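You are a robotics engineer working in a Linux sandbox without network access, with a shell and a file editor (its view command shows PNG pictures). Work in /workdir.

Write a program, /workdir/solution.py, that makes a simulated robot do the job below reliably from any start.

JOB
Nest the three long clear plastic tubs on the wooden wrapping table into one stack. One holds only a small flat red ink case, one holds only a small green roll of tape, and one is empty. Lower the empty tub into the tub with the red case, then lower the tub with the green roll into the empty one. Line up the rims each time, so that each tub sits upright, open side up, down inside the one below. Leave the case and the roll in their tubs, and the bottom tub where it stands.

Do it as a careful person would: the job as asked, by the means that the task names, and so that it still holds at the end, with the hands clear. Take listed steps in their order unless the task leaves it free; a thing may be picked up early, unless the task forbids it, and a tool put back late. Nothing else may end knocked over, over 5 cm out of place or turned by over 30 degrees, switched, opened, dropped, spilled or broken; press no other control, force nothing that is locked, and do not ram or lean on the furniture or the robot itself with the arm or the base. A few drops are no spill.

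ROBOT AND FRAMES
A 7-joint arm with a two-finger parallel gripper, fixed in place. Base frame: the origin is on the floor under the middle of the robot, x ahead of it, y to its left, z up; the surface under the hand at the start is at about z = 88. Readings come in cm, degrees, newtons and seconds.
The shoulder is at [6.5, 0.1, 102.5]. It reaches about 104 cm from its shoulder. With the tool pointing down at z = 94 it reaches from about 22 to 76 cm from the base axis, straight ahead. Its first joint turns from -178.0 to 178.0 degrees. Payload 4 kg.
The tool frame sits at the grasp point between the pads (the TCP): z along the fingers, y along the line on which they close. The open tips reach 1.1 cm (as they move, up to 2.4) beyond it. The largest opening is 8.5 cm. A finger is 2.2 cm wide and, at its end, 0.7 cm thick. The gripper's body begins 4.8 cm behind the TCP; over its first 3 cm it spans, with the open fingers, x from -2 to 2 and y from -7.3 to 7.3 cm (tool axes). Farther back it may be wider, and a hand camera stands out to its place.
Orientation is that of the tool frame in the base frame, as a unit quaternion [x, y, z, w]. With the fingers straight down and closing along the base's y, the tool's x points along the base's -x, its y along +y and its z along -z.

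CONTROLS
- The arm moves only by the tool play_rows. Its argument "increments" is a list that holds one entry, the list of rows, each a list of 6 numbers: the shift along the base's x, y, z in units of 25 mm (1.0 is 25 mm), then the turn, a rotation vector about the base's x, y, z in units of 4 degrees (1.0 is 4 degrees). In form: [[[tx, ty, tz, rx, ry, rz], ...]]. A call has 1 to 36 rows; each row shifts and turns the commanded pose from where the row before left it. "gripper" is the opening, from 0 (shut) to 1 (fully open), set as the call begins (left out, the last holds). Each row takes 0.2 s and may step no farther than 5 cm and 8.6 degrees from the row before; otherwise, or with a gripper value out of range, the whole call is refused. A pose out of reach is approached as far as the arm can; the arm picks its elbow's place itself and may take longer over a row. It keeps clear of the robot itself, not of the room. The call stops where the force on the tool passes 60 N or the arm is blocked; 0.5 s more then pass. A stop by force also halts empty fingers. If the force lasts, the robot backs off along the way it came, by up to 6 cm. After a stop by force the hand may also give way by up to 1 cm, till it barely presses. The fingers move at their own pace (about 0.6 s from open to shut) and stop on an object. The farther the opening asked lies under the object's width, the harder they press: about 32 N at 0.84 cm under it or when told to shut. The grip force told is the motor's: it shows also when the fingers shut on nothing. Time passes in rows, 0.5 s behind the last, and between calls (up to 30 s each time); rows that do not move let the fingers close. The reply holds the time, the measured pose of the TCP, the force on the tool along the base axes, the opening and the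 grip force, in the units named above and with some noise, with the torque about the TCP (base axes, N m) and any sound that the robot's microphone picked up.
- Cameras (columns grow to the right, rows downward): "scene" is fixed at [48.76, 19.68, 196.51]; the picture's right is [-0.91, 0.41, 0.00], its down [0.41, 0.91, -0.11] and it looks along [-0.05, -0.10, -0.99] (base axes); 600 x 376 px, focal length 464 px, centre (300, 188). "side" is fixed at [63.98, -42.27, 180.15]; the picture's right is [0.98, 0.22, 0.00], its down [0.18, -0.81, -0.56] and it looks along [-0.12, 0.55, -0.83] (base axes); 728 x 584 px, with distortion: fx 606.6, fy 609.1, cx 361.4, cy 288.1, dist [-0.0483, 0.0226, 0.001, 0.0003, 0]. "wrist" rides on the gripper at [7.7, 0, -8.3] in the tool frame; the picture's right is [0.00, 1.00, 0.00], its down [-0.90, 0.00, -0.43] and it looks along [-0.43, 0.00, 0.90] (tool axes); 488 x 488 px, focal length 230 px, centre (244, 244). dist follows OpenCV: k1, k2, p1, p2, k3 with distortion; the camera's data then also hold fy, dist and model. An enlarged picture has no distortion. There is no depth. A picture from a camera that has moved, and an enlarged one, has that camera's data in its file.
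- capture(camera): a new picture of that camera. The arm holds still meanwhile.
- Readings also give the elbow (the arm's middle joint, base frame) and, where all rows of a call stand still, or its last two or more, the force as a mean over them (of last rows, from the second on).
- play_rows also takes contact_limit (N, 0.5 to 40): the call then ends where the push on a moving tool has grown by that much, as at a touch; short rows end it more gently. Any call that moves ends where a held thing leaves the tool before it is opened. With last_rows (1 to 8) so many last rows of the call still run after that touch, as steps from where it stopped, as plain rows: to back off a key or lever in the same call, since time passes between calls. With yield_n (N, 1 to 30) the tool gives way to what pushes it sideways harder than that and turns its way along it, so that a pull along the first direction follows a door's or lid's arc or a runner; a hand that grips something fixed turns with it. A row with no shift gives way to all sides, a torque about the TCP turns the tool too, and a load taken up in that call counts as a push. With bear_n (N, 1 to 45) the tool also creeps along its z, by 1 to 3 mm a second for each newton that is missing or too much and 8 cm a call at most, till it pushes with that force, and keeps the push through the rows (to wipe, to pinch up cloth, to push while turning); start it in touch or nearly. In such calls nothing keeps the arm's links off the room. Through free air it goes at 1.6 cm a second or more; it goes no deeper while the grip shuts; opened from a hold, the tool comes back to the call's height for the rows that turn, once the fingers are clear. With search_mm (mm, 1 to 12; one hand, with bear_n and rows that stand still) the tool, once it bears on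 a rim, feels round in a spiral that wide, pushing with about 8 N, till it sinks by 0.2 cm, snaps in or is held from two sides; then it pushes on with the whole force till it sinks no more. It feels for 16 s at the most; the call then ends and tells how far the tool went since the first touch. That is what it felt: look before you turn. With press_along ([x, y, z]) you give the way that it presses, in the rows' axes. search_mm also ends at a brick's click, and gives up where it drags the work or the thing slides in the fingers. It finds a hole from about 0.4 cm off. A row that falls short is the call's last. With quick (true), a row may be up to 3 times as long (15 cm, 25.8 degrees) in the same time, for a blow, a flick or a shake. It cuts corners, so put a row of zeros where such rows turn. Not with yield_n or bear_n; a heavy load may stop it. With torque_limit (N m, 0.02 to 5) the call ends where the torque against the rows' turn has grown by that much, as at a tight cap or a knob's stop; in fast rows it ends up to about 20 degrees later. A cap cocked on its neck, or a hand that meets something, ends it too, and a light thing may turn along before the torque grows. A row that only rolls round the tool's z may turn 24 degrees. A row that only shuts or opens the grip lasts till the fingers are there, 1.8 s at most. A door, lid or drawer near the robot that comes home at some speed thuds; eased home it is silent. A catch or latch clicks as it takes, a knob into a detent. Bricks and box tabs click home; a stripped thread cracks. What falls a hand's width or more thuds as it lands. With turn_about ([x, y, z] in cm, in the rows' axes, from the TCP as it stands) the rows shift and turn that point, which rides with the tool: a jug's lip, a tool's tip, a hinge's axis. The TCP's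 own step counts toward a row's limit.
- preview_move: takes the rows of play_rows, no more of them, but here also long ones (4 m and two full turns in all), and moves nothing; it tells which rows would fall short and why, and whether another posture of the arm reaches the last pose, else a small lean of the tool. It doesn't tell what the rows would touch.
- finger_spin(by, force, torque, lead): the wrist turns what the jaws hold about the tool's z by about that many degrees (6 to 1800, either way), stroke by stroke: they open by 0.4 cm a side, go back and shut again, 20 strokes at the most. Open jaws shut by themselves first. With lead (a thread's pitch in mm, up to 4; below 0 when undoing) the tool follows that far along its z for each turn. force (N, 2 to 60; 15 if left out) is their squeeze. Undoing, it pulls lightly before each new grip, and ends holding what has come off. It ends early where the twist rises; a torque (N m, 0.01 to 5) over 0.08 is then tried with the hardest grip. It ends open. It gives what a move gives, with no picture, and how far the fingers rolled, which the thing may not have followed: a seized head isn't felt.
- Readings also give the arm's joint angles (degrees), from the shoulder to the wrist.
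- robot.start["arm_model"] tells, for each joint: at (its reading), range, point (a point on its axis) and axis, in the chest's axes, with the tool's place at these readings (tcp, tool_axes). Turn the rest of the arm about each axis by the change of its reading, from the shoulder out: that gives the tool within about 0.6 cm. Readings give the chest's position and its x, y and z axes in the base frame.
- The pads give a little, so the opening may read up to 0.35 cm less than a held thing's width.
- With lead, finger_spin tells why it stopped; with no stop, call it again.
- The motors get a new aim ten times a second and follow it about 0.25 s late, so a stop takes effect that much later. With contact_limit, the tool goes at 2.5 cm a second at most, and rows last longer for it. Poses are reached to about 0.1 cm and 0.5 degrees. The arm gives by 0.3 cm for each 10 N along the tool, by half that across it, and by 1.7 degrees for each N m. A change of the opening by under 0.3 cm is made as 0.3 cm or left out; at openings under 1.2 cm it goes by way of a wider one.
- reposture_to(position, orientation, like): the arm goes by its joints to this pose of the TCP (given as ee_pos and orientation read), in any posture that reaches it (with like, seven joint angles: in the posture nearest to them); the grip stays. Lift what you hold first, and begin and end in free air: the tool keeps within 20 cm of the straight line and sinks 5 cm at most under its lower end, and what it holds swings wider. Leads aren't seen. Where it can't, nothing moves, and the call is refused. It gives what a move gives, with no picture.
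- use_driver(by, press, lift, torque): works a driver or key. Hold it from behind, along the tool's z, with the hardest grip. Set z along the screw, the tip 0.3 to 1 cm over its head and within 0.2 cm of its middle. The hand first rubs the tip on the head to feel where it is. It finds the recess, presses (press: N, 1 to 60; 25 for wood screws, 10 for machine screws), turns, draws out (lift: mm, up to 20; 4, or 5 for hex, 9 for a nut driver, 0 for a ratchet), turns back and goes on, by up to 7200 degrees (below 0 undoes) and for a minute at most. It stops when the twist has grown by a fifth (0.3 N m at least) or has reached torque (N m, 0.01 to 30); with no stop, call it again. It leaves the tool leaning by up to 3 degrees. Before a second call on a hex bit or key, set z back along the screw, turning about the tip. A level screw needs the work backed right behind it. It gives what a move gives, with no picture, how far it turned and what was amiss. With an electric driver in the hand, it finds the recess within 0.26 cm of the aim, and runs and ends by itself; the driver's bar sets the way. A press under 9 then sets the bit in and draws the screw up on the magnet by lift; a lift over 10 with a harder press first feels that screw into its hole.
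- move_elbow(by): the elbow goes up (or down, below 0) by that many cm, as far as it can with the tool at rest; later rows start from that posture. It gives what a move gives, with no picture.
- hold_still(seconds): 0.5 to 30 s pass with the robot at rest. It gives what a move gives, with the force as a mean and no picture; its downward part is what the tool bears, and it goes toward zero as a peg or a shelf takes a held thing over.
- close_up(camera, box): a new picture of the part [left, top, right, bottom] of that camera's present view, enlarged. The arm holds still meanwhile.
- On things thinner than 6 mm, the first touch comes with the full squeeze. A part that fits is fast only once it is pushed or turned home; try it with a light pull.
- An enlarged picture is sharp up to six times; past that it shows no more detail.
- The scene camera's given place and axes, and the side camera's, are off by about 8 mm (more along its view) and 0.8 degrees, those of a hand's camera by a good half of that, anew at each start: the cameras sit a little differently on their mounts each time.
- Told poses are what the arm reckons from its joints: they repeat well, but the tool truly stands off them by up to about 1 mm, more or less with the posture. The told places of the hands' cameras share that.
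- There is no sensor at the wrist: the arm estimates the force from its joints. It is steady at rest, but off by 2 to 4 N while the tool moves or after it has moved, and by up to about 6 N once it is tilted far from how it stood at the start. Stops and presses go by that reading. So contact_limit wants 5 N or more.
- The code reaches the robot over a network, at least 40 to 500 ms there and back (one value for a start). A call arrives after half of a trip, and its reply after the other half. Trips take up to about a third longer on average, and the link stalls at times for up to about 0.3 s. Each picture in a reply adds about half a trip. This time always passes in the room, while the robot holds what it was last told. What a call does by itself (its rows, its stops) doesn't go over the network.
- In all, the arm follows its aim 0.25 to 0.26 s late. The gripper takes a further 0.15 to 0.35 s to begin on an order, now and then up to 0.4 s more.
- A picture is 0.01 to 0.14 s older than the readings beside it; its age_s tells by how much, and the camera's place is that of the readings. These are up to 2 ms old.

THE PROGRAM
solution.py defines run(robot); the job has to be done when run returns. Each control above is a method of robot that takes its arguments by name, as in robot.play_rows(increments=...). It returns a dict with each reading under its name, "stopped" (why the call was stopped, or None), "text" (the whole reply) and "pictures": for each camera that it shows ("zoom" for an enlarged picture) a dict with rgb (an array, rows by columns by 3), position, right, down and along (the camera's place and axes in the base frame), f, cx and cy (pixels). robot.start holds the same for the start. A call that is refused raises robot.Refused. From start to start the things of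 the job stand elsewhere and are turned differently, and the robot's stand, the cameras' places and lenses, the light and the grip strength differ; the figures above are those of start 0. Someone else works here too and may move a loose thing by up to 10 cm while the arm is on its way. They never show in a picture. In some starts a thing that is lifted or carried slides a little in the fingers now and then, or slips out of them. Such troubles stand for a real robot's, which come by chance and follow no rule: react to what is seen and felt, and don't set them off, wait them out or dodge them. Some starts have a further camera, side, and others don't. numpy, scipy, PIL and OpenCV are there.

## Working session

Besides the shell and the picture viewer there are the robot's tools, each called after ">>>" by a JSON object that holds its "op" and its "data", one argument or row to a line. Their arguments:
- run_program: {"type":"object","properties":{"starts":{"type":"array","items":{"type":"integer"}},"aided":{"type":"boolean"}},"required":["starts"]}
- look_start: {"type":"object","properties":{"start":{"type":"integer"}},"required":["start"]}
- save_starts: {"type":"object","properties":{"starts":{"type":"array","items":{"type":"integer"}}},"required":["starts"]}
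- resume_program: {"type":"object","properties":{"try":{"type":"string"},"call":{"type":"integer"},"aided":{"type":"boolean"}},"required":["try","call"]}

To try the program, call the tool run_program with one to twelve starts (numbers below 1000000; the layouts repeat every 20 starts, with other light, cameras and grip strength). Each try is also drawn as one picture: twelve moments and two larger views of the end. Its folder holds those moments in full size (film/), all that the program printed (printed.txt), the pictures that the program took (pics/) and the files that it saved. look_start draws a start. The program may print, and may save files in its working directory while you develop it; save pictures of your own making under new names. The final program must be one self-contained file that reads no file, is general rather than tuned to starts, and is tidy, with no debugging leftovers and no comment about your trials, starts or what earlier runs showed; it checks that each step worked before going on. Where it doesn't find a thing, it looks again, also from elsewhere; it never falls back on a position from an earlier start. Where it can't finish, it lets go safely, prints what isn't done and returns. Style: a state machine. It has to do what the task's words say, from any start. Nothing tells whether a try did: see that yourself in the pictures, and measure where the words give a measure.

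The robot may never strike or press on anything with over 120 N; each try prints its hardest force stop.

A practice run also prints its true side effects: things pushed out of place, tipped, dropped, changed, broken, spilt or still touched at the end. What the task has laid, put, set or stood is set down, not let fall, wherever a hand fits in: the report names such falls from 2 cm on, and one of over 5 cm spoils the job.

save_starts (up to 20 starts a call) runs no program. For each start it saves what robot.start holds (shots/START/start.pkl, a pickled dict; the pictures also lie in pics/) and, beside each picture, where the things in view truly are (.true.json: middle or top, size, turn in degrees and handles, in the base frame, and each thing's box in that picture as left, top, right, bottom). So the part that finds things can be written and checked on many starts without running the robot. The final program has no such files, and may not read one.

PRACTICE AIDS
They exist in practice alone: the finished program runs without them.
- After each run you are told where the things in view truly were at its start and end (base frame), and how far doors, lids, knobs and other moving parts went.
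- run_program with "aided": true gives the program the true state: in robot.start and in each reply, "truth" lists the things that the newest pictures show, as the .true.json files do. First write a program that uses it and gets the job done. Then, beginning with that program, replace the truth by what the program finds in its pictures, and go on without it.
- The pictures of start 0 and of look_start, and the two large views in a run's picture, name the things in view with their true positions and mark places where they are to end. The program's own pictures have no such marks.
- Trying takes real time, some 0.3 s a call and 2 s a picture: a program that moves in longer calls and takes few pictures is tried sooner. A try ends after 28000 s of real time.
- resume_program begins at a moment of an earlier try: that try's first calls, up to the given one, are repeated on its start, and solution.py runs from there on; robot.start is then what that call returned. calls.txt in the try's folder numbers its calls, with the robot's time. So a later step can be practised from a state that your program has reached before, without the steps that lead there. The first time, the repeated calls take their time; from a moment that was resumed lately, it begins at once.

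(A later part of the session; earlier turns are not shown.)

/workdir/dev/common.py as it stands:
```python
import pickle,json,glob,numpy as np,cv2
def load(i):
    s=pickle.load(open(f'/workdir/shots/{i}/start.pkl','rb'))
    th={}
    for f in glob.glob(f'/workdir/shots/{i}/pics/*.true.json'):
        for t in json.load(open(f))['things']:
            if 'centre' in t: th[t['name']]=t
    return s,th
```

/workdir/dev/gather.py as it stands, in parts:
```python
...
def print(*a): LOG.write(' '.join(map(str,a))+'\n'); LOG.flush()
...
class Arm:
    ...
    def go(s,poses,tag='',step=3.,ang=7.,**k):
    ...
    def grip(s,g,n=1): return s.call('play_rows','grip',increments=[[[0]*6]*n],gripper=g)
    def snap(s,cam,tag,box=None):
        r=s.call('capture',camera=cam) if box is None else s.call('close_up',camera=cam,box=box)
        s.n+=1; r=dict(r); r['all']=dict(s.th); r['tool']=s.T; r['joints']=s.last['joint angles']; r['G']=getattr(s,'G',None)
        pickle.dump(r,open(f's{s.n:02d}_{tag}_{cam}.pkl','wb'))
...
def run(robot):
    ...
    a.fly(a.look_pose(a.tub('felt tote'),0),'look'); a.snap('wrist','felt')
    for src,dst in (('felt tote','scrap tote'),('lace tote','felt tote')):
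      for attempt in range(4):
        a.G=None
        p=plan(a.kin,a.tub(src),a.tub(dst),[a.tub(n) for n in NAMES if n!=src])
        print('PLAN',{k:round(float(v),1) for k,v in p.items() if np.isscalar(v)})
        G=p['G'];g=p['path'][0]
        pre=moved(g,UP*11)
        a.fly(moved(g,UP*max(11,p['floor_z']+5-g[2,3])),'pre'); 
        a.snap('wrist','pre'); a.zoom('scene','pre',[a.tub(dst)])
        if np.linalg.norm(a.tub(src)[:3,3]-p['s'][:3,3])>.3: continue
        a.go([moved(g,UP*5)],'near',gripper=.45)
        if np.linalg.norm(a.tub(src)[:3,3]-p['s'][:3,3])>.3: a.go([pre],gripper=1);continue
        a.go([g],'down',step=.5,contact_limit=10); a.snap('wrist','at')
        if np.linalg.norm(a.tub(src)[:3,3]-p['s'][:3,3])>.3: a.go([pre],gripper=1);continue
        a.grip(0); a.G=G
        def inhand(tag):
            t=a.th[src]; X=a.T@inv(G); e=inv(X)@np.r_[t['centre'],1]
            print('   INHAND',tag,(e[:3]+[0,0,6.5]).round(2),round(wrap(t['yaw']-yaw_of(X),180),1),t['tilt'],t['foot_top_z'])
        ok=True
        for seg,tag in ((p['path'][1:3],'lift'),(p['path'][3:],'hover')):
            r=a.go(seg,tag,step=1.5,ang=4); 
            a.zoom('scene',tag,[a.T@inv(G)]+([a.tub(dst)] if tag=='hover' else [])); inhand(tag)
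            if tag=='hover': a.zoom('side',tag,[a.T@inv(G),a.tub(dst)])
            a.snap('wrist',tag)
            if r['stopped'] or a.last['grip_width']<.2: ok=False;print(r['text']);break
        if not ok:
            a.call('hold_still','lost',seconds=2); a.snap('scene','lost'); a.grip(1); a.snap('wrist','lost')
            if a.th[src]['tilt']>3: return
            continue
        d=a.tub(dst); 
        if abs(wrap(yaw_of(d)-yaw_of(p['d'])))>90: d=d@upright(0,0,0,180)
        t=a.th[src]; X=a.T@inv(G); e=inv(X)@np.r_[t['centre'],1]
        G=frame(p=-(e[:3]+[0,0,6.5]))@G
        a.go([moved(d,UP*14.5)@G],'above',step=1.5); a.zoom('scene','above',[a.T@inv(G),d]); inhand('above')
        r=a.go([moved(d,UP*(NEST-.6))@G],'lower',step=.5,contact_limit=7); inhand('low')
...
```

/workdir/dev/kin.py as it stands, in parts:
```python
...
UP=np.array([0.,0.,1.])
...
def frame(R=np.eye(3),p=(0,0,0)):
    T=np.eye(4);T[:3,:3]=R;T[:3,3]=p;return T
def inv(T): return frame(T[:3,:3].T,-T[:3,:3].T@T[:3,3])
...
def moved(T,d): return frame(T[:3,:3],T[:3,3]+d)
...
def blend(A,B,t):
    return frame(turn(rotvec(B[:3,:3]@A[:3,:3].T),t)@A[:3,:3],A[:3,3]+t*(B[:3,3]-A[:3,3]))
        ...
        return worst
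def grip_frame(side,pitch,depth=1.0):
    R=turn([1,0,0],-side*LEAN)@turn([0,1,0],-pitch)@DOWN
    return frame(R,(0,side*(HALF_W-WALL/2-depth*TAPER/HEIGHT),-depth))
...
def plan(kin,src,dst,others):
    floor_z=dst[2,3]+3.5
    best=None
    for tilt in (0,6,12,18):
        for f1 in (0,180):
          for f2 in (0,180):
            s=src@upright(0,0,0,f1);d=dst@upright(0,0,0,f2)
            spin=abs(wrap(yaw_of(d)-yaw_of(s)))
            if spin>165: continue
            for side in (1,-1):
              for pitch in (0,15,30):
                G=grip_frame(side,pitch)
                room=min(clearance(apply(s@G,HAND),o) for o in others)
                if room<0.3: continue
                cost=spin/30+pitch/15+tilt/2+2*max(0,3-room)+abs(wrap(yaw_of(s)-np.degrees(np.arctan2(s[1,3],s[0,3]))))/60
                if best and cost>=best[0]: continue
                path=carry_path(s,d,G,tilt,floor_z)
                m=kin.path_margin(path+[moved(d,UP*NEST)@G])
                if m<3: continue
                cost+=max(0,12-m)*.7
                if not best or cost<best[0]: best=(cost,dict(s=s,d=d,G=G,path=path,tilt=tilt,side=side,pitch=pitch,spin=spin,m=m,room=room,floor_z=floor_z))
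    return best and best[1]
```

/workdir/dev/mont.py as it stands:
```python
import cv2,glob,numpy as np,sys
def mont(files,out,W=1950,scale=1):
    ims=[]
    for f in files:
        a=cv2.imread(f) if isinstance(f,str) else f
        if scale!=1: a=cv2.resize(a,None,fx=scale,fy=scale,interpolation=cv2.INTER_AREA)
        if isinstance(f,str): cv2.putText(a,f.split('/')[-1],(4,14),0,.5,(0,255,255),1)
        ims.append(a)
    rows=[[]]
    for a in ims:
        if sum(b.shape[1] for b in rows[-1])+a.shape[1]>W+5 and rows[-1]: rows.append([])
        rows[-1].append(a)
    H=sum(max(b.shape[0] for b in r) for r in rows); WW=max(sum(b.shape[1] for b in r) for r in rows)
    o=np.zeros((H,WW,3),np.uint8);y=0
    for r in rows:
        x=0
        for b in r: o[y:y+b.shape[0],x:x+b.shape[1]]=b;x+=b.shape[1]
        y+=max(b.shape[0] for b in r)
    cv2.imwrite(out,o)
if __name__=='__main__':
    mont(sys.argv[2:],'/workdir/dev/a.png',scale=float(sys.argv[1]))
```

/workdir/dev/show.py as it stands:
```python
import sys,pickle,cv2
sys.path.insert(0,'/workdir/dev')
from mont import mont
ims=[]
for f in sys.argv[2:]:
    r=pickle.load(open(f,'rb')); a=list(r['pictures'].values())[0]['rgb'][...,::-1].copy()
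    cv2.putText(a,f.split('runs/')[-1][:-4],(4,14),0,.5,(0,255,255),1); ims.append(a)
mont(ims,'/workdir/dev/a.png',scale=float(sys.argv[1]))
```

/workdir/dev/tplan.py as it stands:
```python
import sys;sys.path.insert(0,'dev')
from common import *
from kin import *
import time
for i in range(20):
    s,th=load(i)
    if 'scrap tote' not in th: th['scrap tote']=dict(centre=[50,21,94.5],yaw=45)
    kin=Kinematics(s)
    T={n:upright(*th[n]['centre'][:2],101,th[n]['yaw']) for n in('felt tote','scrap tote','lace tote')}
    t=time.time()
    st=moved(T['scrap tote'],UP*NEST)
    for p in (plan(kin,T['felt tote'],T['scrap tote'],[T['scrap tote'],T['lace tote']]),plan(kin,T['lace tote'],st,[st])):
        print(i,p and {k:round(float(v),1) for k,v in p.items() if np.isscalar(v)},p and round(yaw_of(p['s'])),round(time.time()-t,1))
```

View /workdir/dev/a.png

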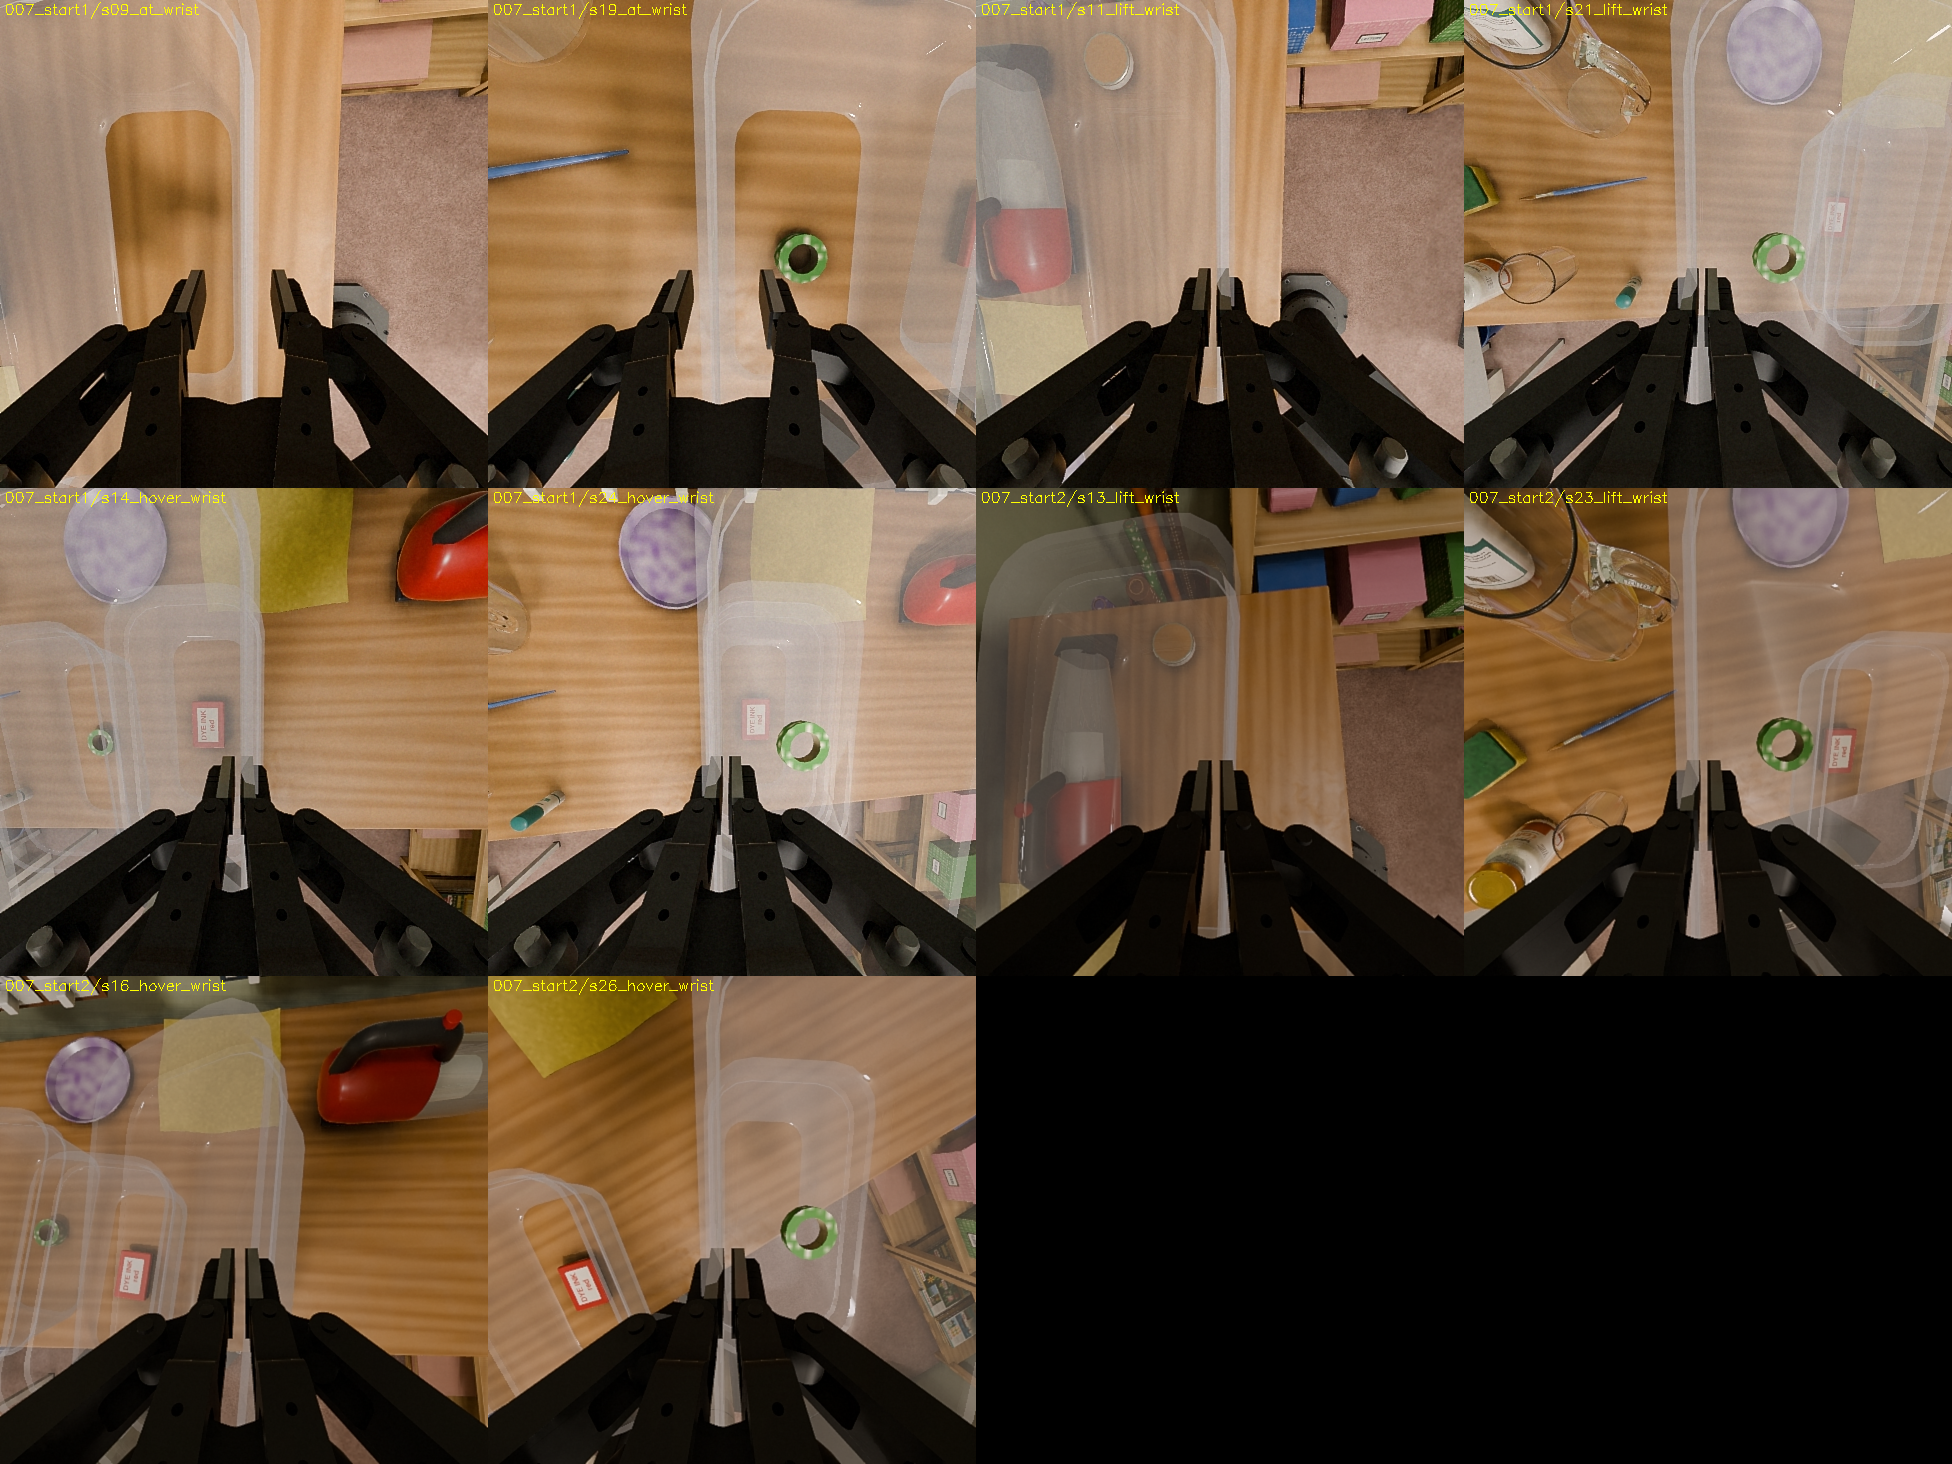

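```bash
cd /workdir; python3 dev/show.py 1 runs/007_start1/*{lift,hover}_scene.pkl runs/007_start2/*{lift,hover}_scene.pkl runs/007_start1/s15*; for i in $(seq 0 19); do python3 -c "
import sys;sys.path.insert(0,'dev')
from common import *
from kin import *
s,_=load($i);c=s['pictures']['wrist']
T=frame(Rot.from_quat(s['orientation']).as_matrix(),s['ee_pos'])
C=inv(T)@frame(np.column_stack([c['right'],c['down'],c['along']]),c['position'])
print($i,C[:3,3].round(1),C[:3,2].round(2),C[:3,0].round(2),end=' | ')"; done
```

```text
0 [ 7.8  0.  -8.3] [-0.43  0.    0.9 ] [ 0.  1. -0.] | 1 [ 7.6 -0.  -8.3] [-0.43 -0.    0.9 ] [0. 1. 0.] | 2 [ 7.8 -0.1 -8.3] [-0.43  0.    0.9 ] [0. 1. 0.] | 3 [ 7.8 -0.  -8.3] [-0.43 -0.    0.9 ] [0. 1. 0.] | 4 [ 7.7  0.1 -8.3] [-0.43  0.    0.9 ] [0. 1. 0.] | 5 [ 7.8  0.  -8.3] [-0.43  0.    0.9 ] [0. 1. 0.] | 6 [ 7.8 -0.  -8.3] [-0.43  0.    0.9 ] [0. 1. 0.] | 7 [ 7.6  0.1 -8.3] [-0.43 -0.    0.9 ] [0. 1. 0.] | 8 [ 7.6  0.  -8.3] [-0.43  0.    0.9 ] [ 0.  1. -0.] | 9 [ 7.7 -0.1 -8.3] [-0.43  0.    0.9 ] [-0.  1. -0.] | 10 [ 7.8 -0.  -8.3] [-0.43  0.    0.9 ] [-0.  1. -0.] | 11 [ 7.6  0.1 -8.3] [-0.43 -0.    0.9 ] [-0.  1.  0.] | 12 [ 7.7 -0.1 -8.3] [-0.43 -0.    0.9 ] [-0.  1. -0.] | 13 [ 7.7  0.1 -8.3] [-0.43 -0.    0.9 ] [0. 1. 0.] | 14 [ 7.7 -0.1 -8.3] [-0.43 -0.    0.9 ] [-0.  1.  0.] | 15 [ 7.6 -0.1 -8.3] [-0.43 -0.    0.9 ] [0. 1. 0.] | 16 [ 7.8  0.1 -8.3] [-0.43  0.    0.9 ] [-0.  1. -0.] | 17 [ 7.8  0.1 -8.3] [-0.43 -0.    0.9 ] [-0.  1.  0.] | 18 [ 7.6 -0.  -8.3] [-0.43 -0.    0.9 ] [0. 1. 0.] | 19 [ 7.7 -0.1 -8.3] [-0.43  0.    0.9 ] [ 0.  1. -0.] | 
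```

View /workdir/dev/a.png

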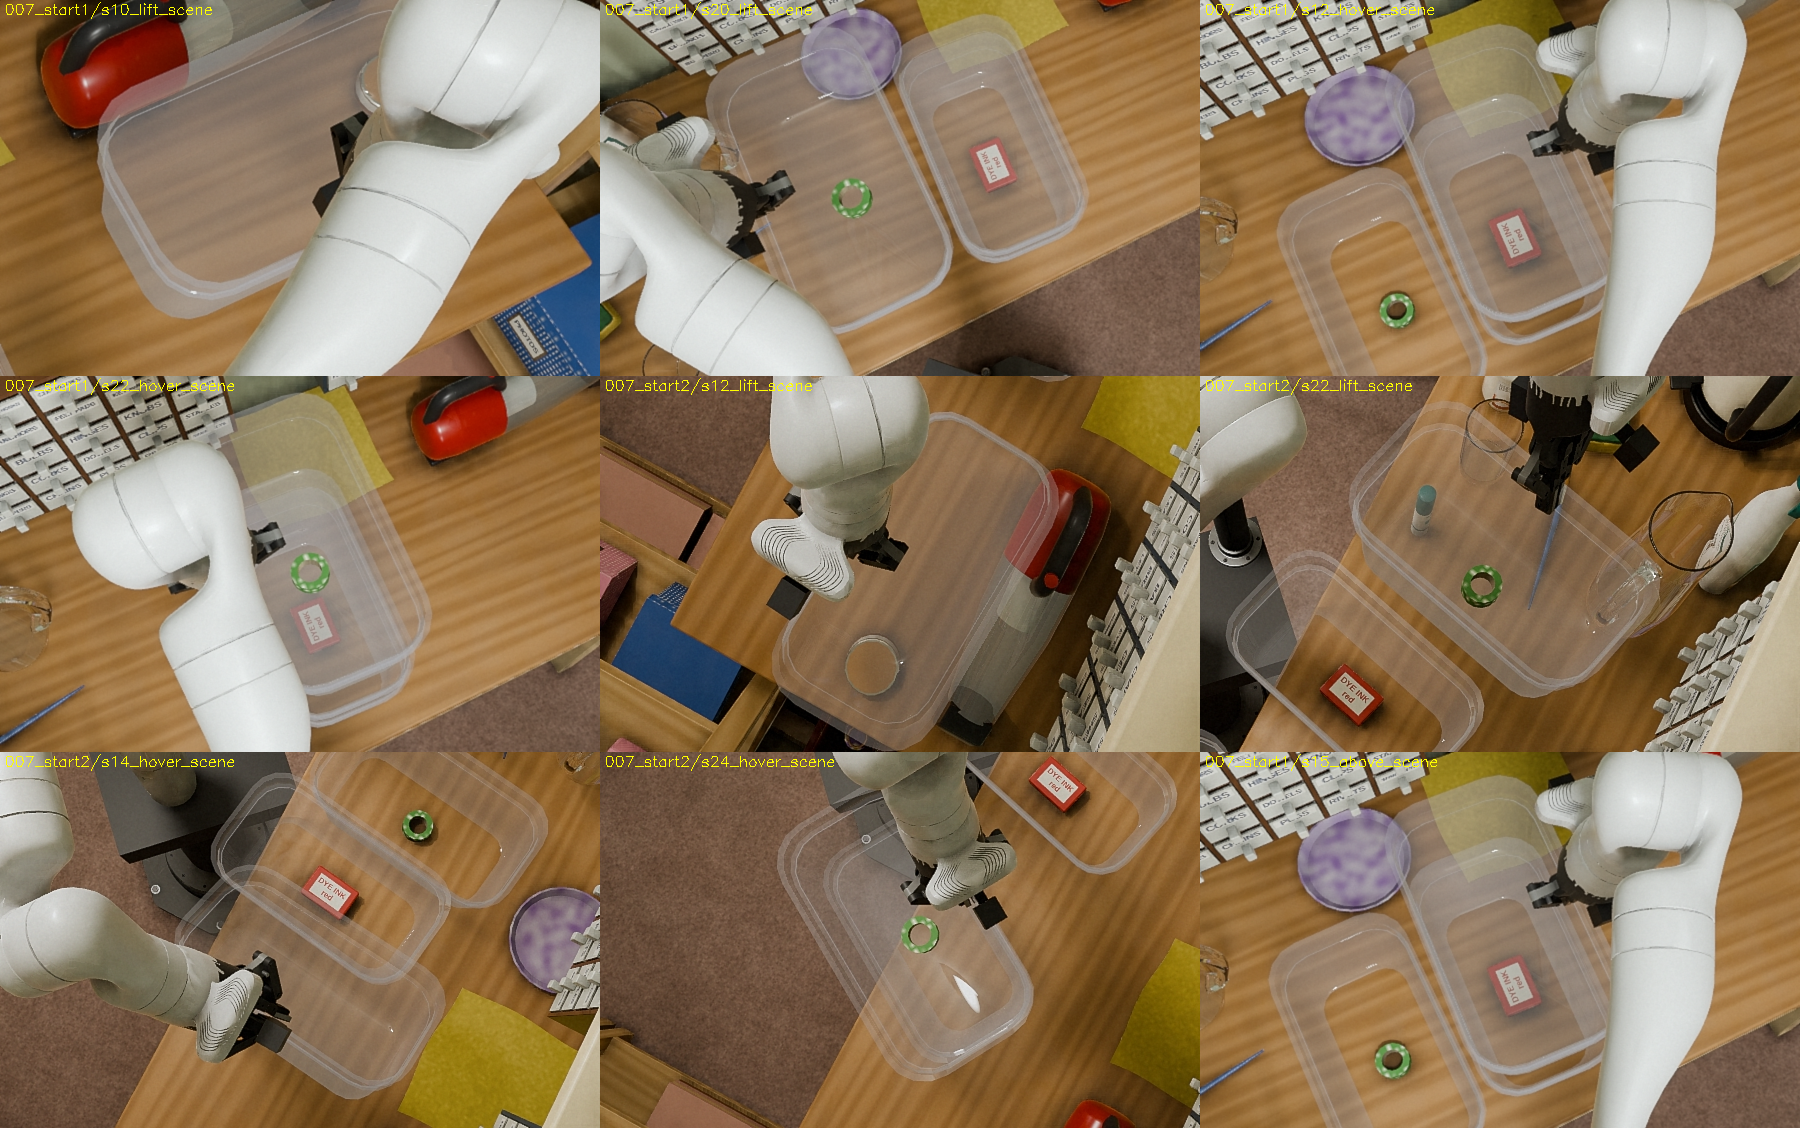

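```bash
cd /workdir; python3 - <<'E'
s=open('dev/kin.py').read()
s=s.replace("depth=1.0","depth=1.8").replace("floor_z=dst[2,3]+3.5","floor_z=dst[2,3]+6").replace("for pitch in (0,15,30)","for pitch in (30,20,10,0)").replace("pitch/15+","(30-pitch)/10+")
open('dev/kin.py','w').write(s)
s=open('dev/gather.py').read()
s=s.replace("""            r=a.go(seg,tag,step=1.5,ang=4); 
""","""            if tag=='lift': seg=[moved(g,UP*2),seg[0]]+[blend(seg[0],seg[1],t) for t in (.33,.66,1)]
            for X in seg:
                r=a.go([X],tag,step=1.5,ang=4); inhand(tag+'.')
                t=a.th[src]; X=a.T@inv(G); e=inv(X)@np.r_[t['centre'],1]
                if r['stopped'] or e[2]+6.5<-3.2: break
""")
s=s.replace("""            if r['stopped'] or a.last""","""            if not r['stopped'] and e[2]+6.5<-3.2:
                a.go([moved(g,UP*9),g],'back',step=1,contact_limit=7); ok=False; break
            if r['stopped'] or a.last""")
s=s.replace("a.grip(1); a.snap('wrist','lost')","a.grip(.5); a.go([moved(a.T,UP*8)],'away'); a.grip(1); a.snap('wrist','lost')")
s=s.replace("moved(g,UP*max(11,p['floor_z']+5-g[2,3]))","moved(g,UP*max(12,p['floor_z']+2-g[2,3]))").replace("a.go([moved(g,UP*5)],'near'","a.go([moved(g,UP*6)],'near'")
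open('dev/gather.py','w').write(s)
E
python3 dev/tplan.py | awk '{print $1,$3,$5,$7,$9,$11,$13}' | tr '\n' '|'; cat dev/kin.py dev/gather.py > solution.py
```

```text
0 0.0, 1.0, 30.0, 77.0, 22.4, 7.4,|0 0.0, 1.0, 30.0, 11.0, 25.5, 14.5,|1 0.0, -1.0, 30.0, 91.0, 31.1, 13.8,|1 0.0, 1.0, 30.0, 0.0, 25.5, 13.6,|2 0.0, -1.0, 30.0, 91.0, 27.5, 5.4,|2 0.0, 1.0, 30.0, 10.0, 34.4, 21.2,|3 0.0, 1.0, 30.0, 38.0, 27.8, 8.1,|3 0.0, 1.0, 30.0, 7.0, 26.8, 15.0,|4 0.0, 1.0, 10.0, 17.0, 19.3, 2.4,|4 0.0, 1.0, 30.0, 17.0, 25.5, 18.3,|5 0.0, -1.0, 30.0, 86.0, 33.6, 19.1,|5 0.0, 1.0, 30.0, 0.0, 24.0, 12.4,|6 0.0, 1.0, 30.0, 36.0, 21.1, 8.0,|6 0.0, 1.0, 30.0, 0.0, 29.5, 18.2,|7 0.0, 1.0, 30.0, 18.0, 23.7, 12.1,|7 0.0, 1.0, 30.0, 2.0, 29.5, 12.3,|8 0.0, 1.0, 30.0, 20.0, 20.1, 13.3,|8 0.0, 1.0, 30.0, 2.0, 32.6, 16.0,|9 0.0, 1.0, 30.0, 9.0, 27.8, 13.2,|9 0.0, 1.0, 30.0, 5.0, 25.4, 15.0,|10 0.0, -1.0, 30.0, 100.0, 29.0, 5.5,|10 0.0, 1.0, 30.0, 2.0, 29.9, 25.5,|11 0.0, -1.0, 30.0, 106.0, 31.9, 5.8,|11 0.0, 1.0, 30.0, 6.0, 33.3, 22.1,|12 0.0, -1.0, 30.0, 99.0, 18.4, 7.0,|12 0.0, 1.0, 30.0, 10.0, 36.1, 20.5,|13 0.0, 1.0, 30.0, 53.0, 27.8, 6.4,|13 0.0, 1.0, 30.0, 13.0, 16.6, 13.8,|14 0.0, 1.0, 30.0, 19.0, 22.4, 5.0,|14 0.0, 1.0, 30.0, 6.0, 30.8, 18.2,|15 0.0, 1.0, 30.0, 27.0, 26.6, 8.6,|15 0.0, 1.0, 30.0, 12.0, 34.8, 16.9,|16 6.0, 1.0, 30.0, 35.0, 14.9, 17.3,|16 0.0, 1.0, 30.0, 0.0, 36.5, 18.2,|17 0.0, -1.0, 30.0, 110.0, 24.4, 6.0,|17 0.0, 1.0, 30.0, 7.0, 32.6, 18.3,|18 0.0, -1.0, 30.0, 121.0, 28.6, 7.2,|18 0.0, 1.0, 30.0, 24.0, 36.3, 15.5,|19 0.0, 1.0, 30.0, 33.0, 22.7, 10.3,|19 0.0, 1.0, 30.0, 10.0, 36.5, 15.8,|
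```

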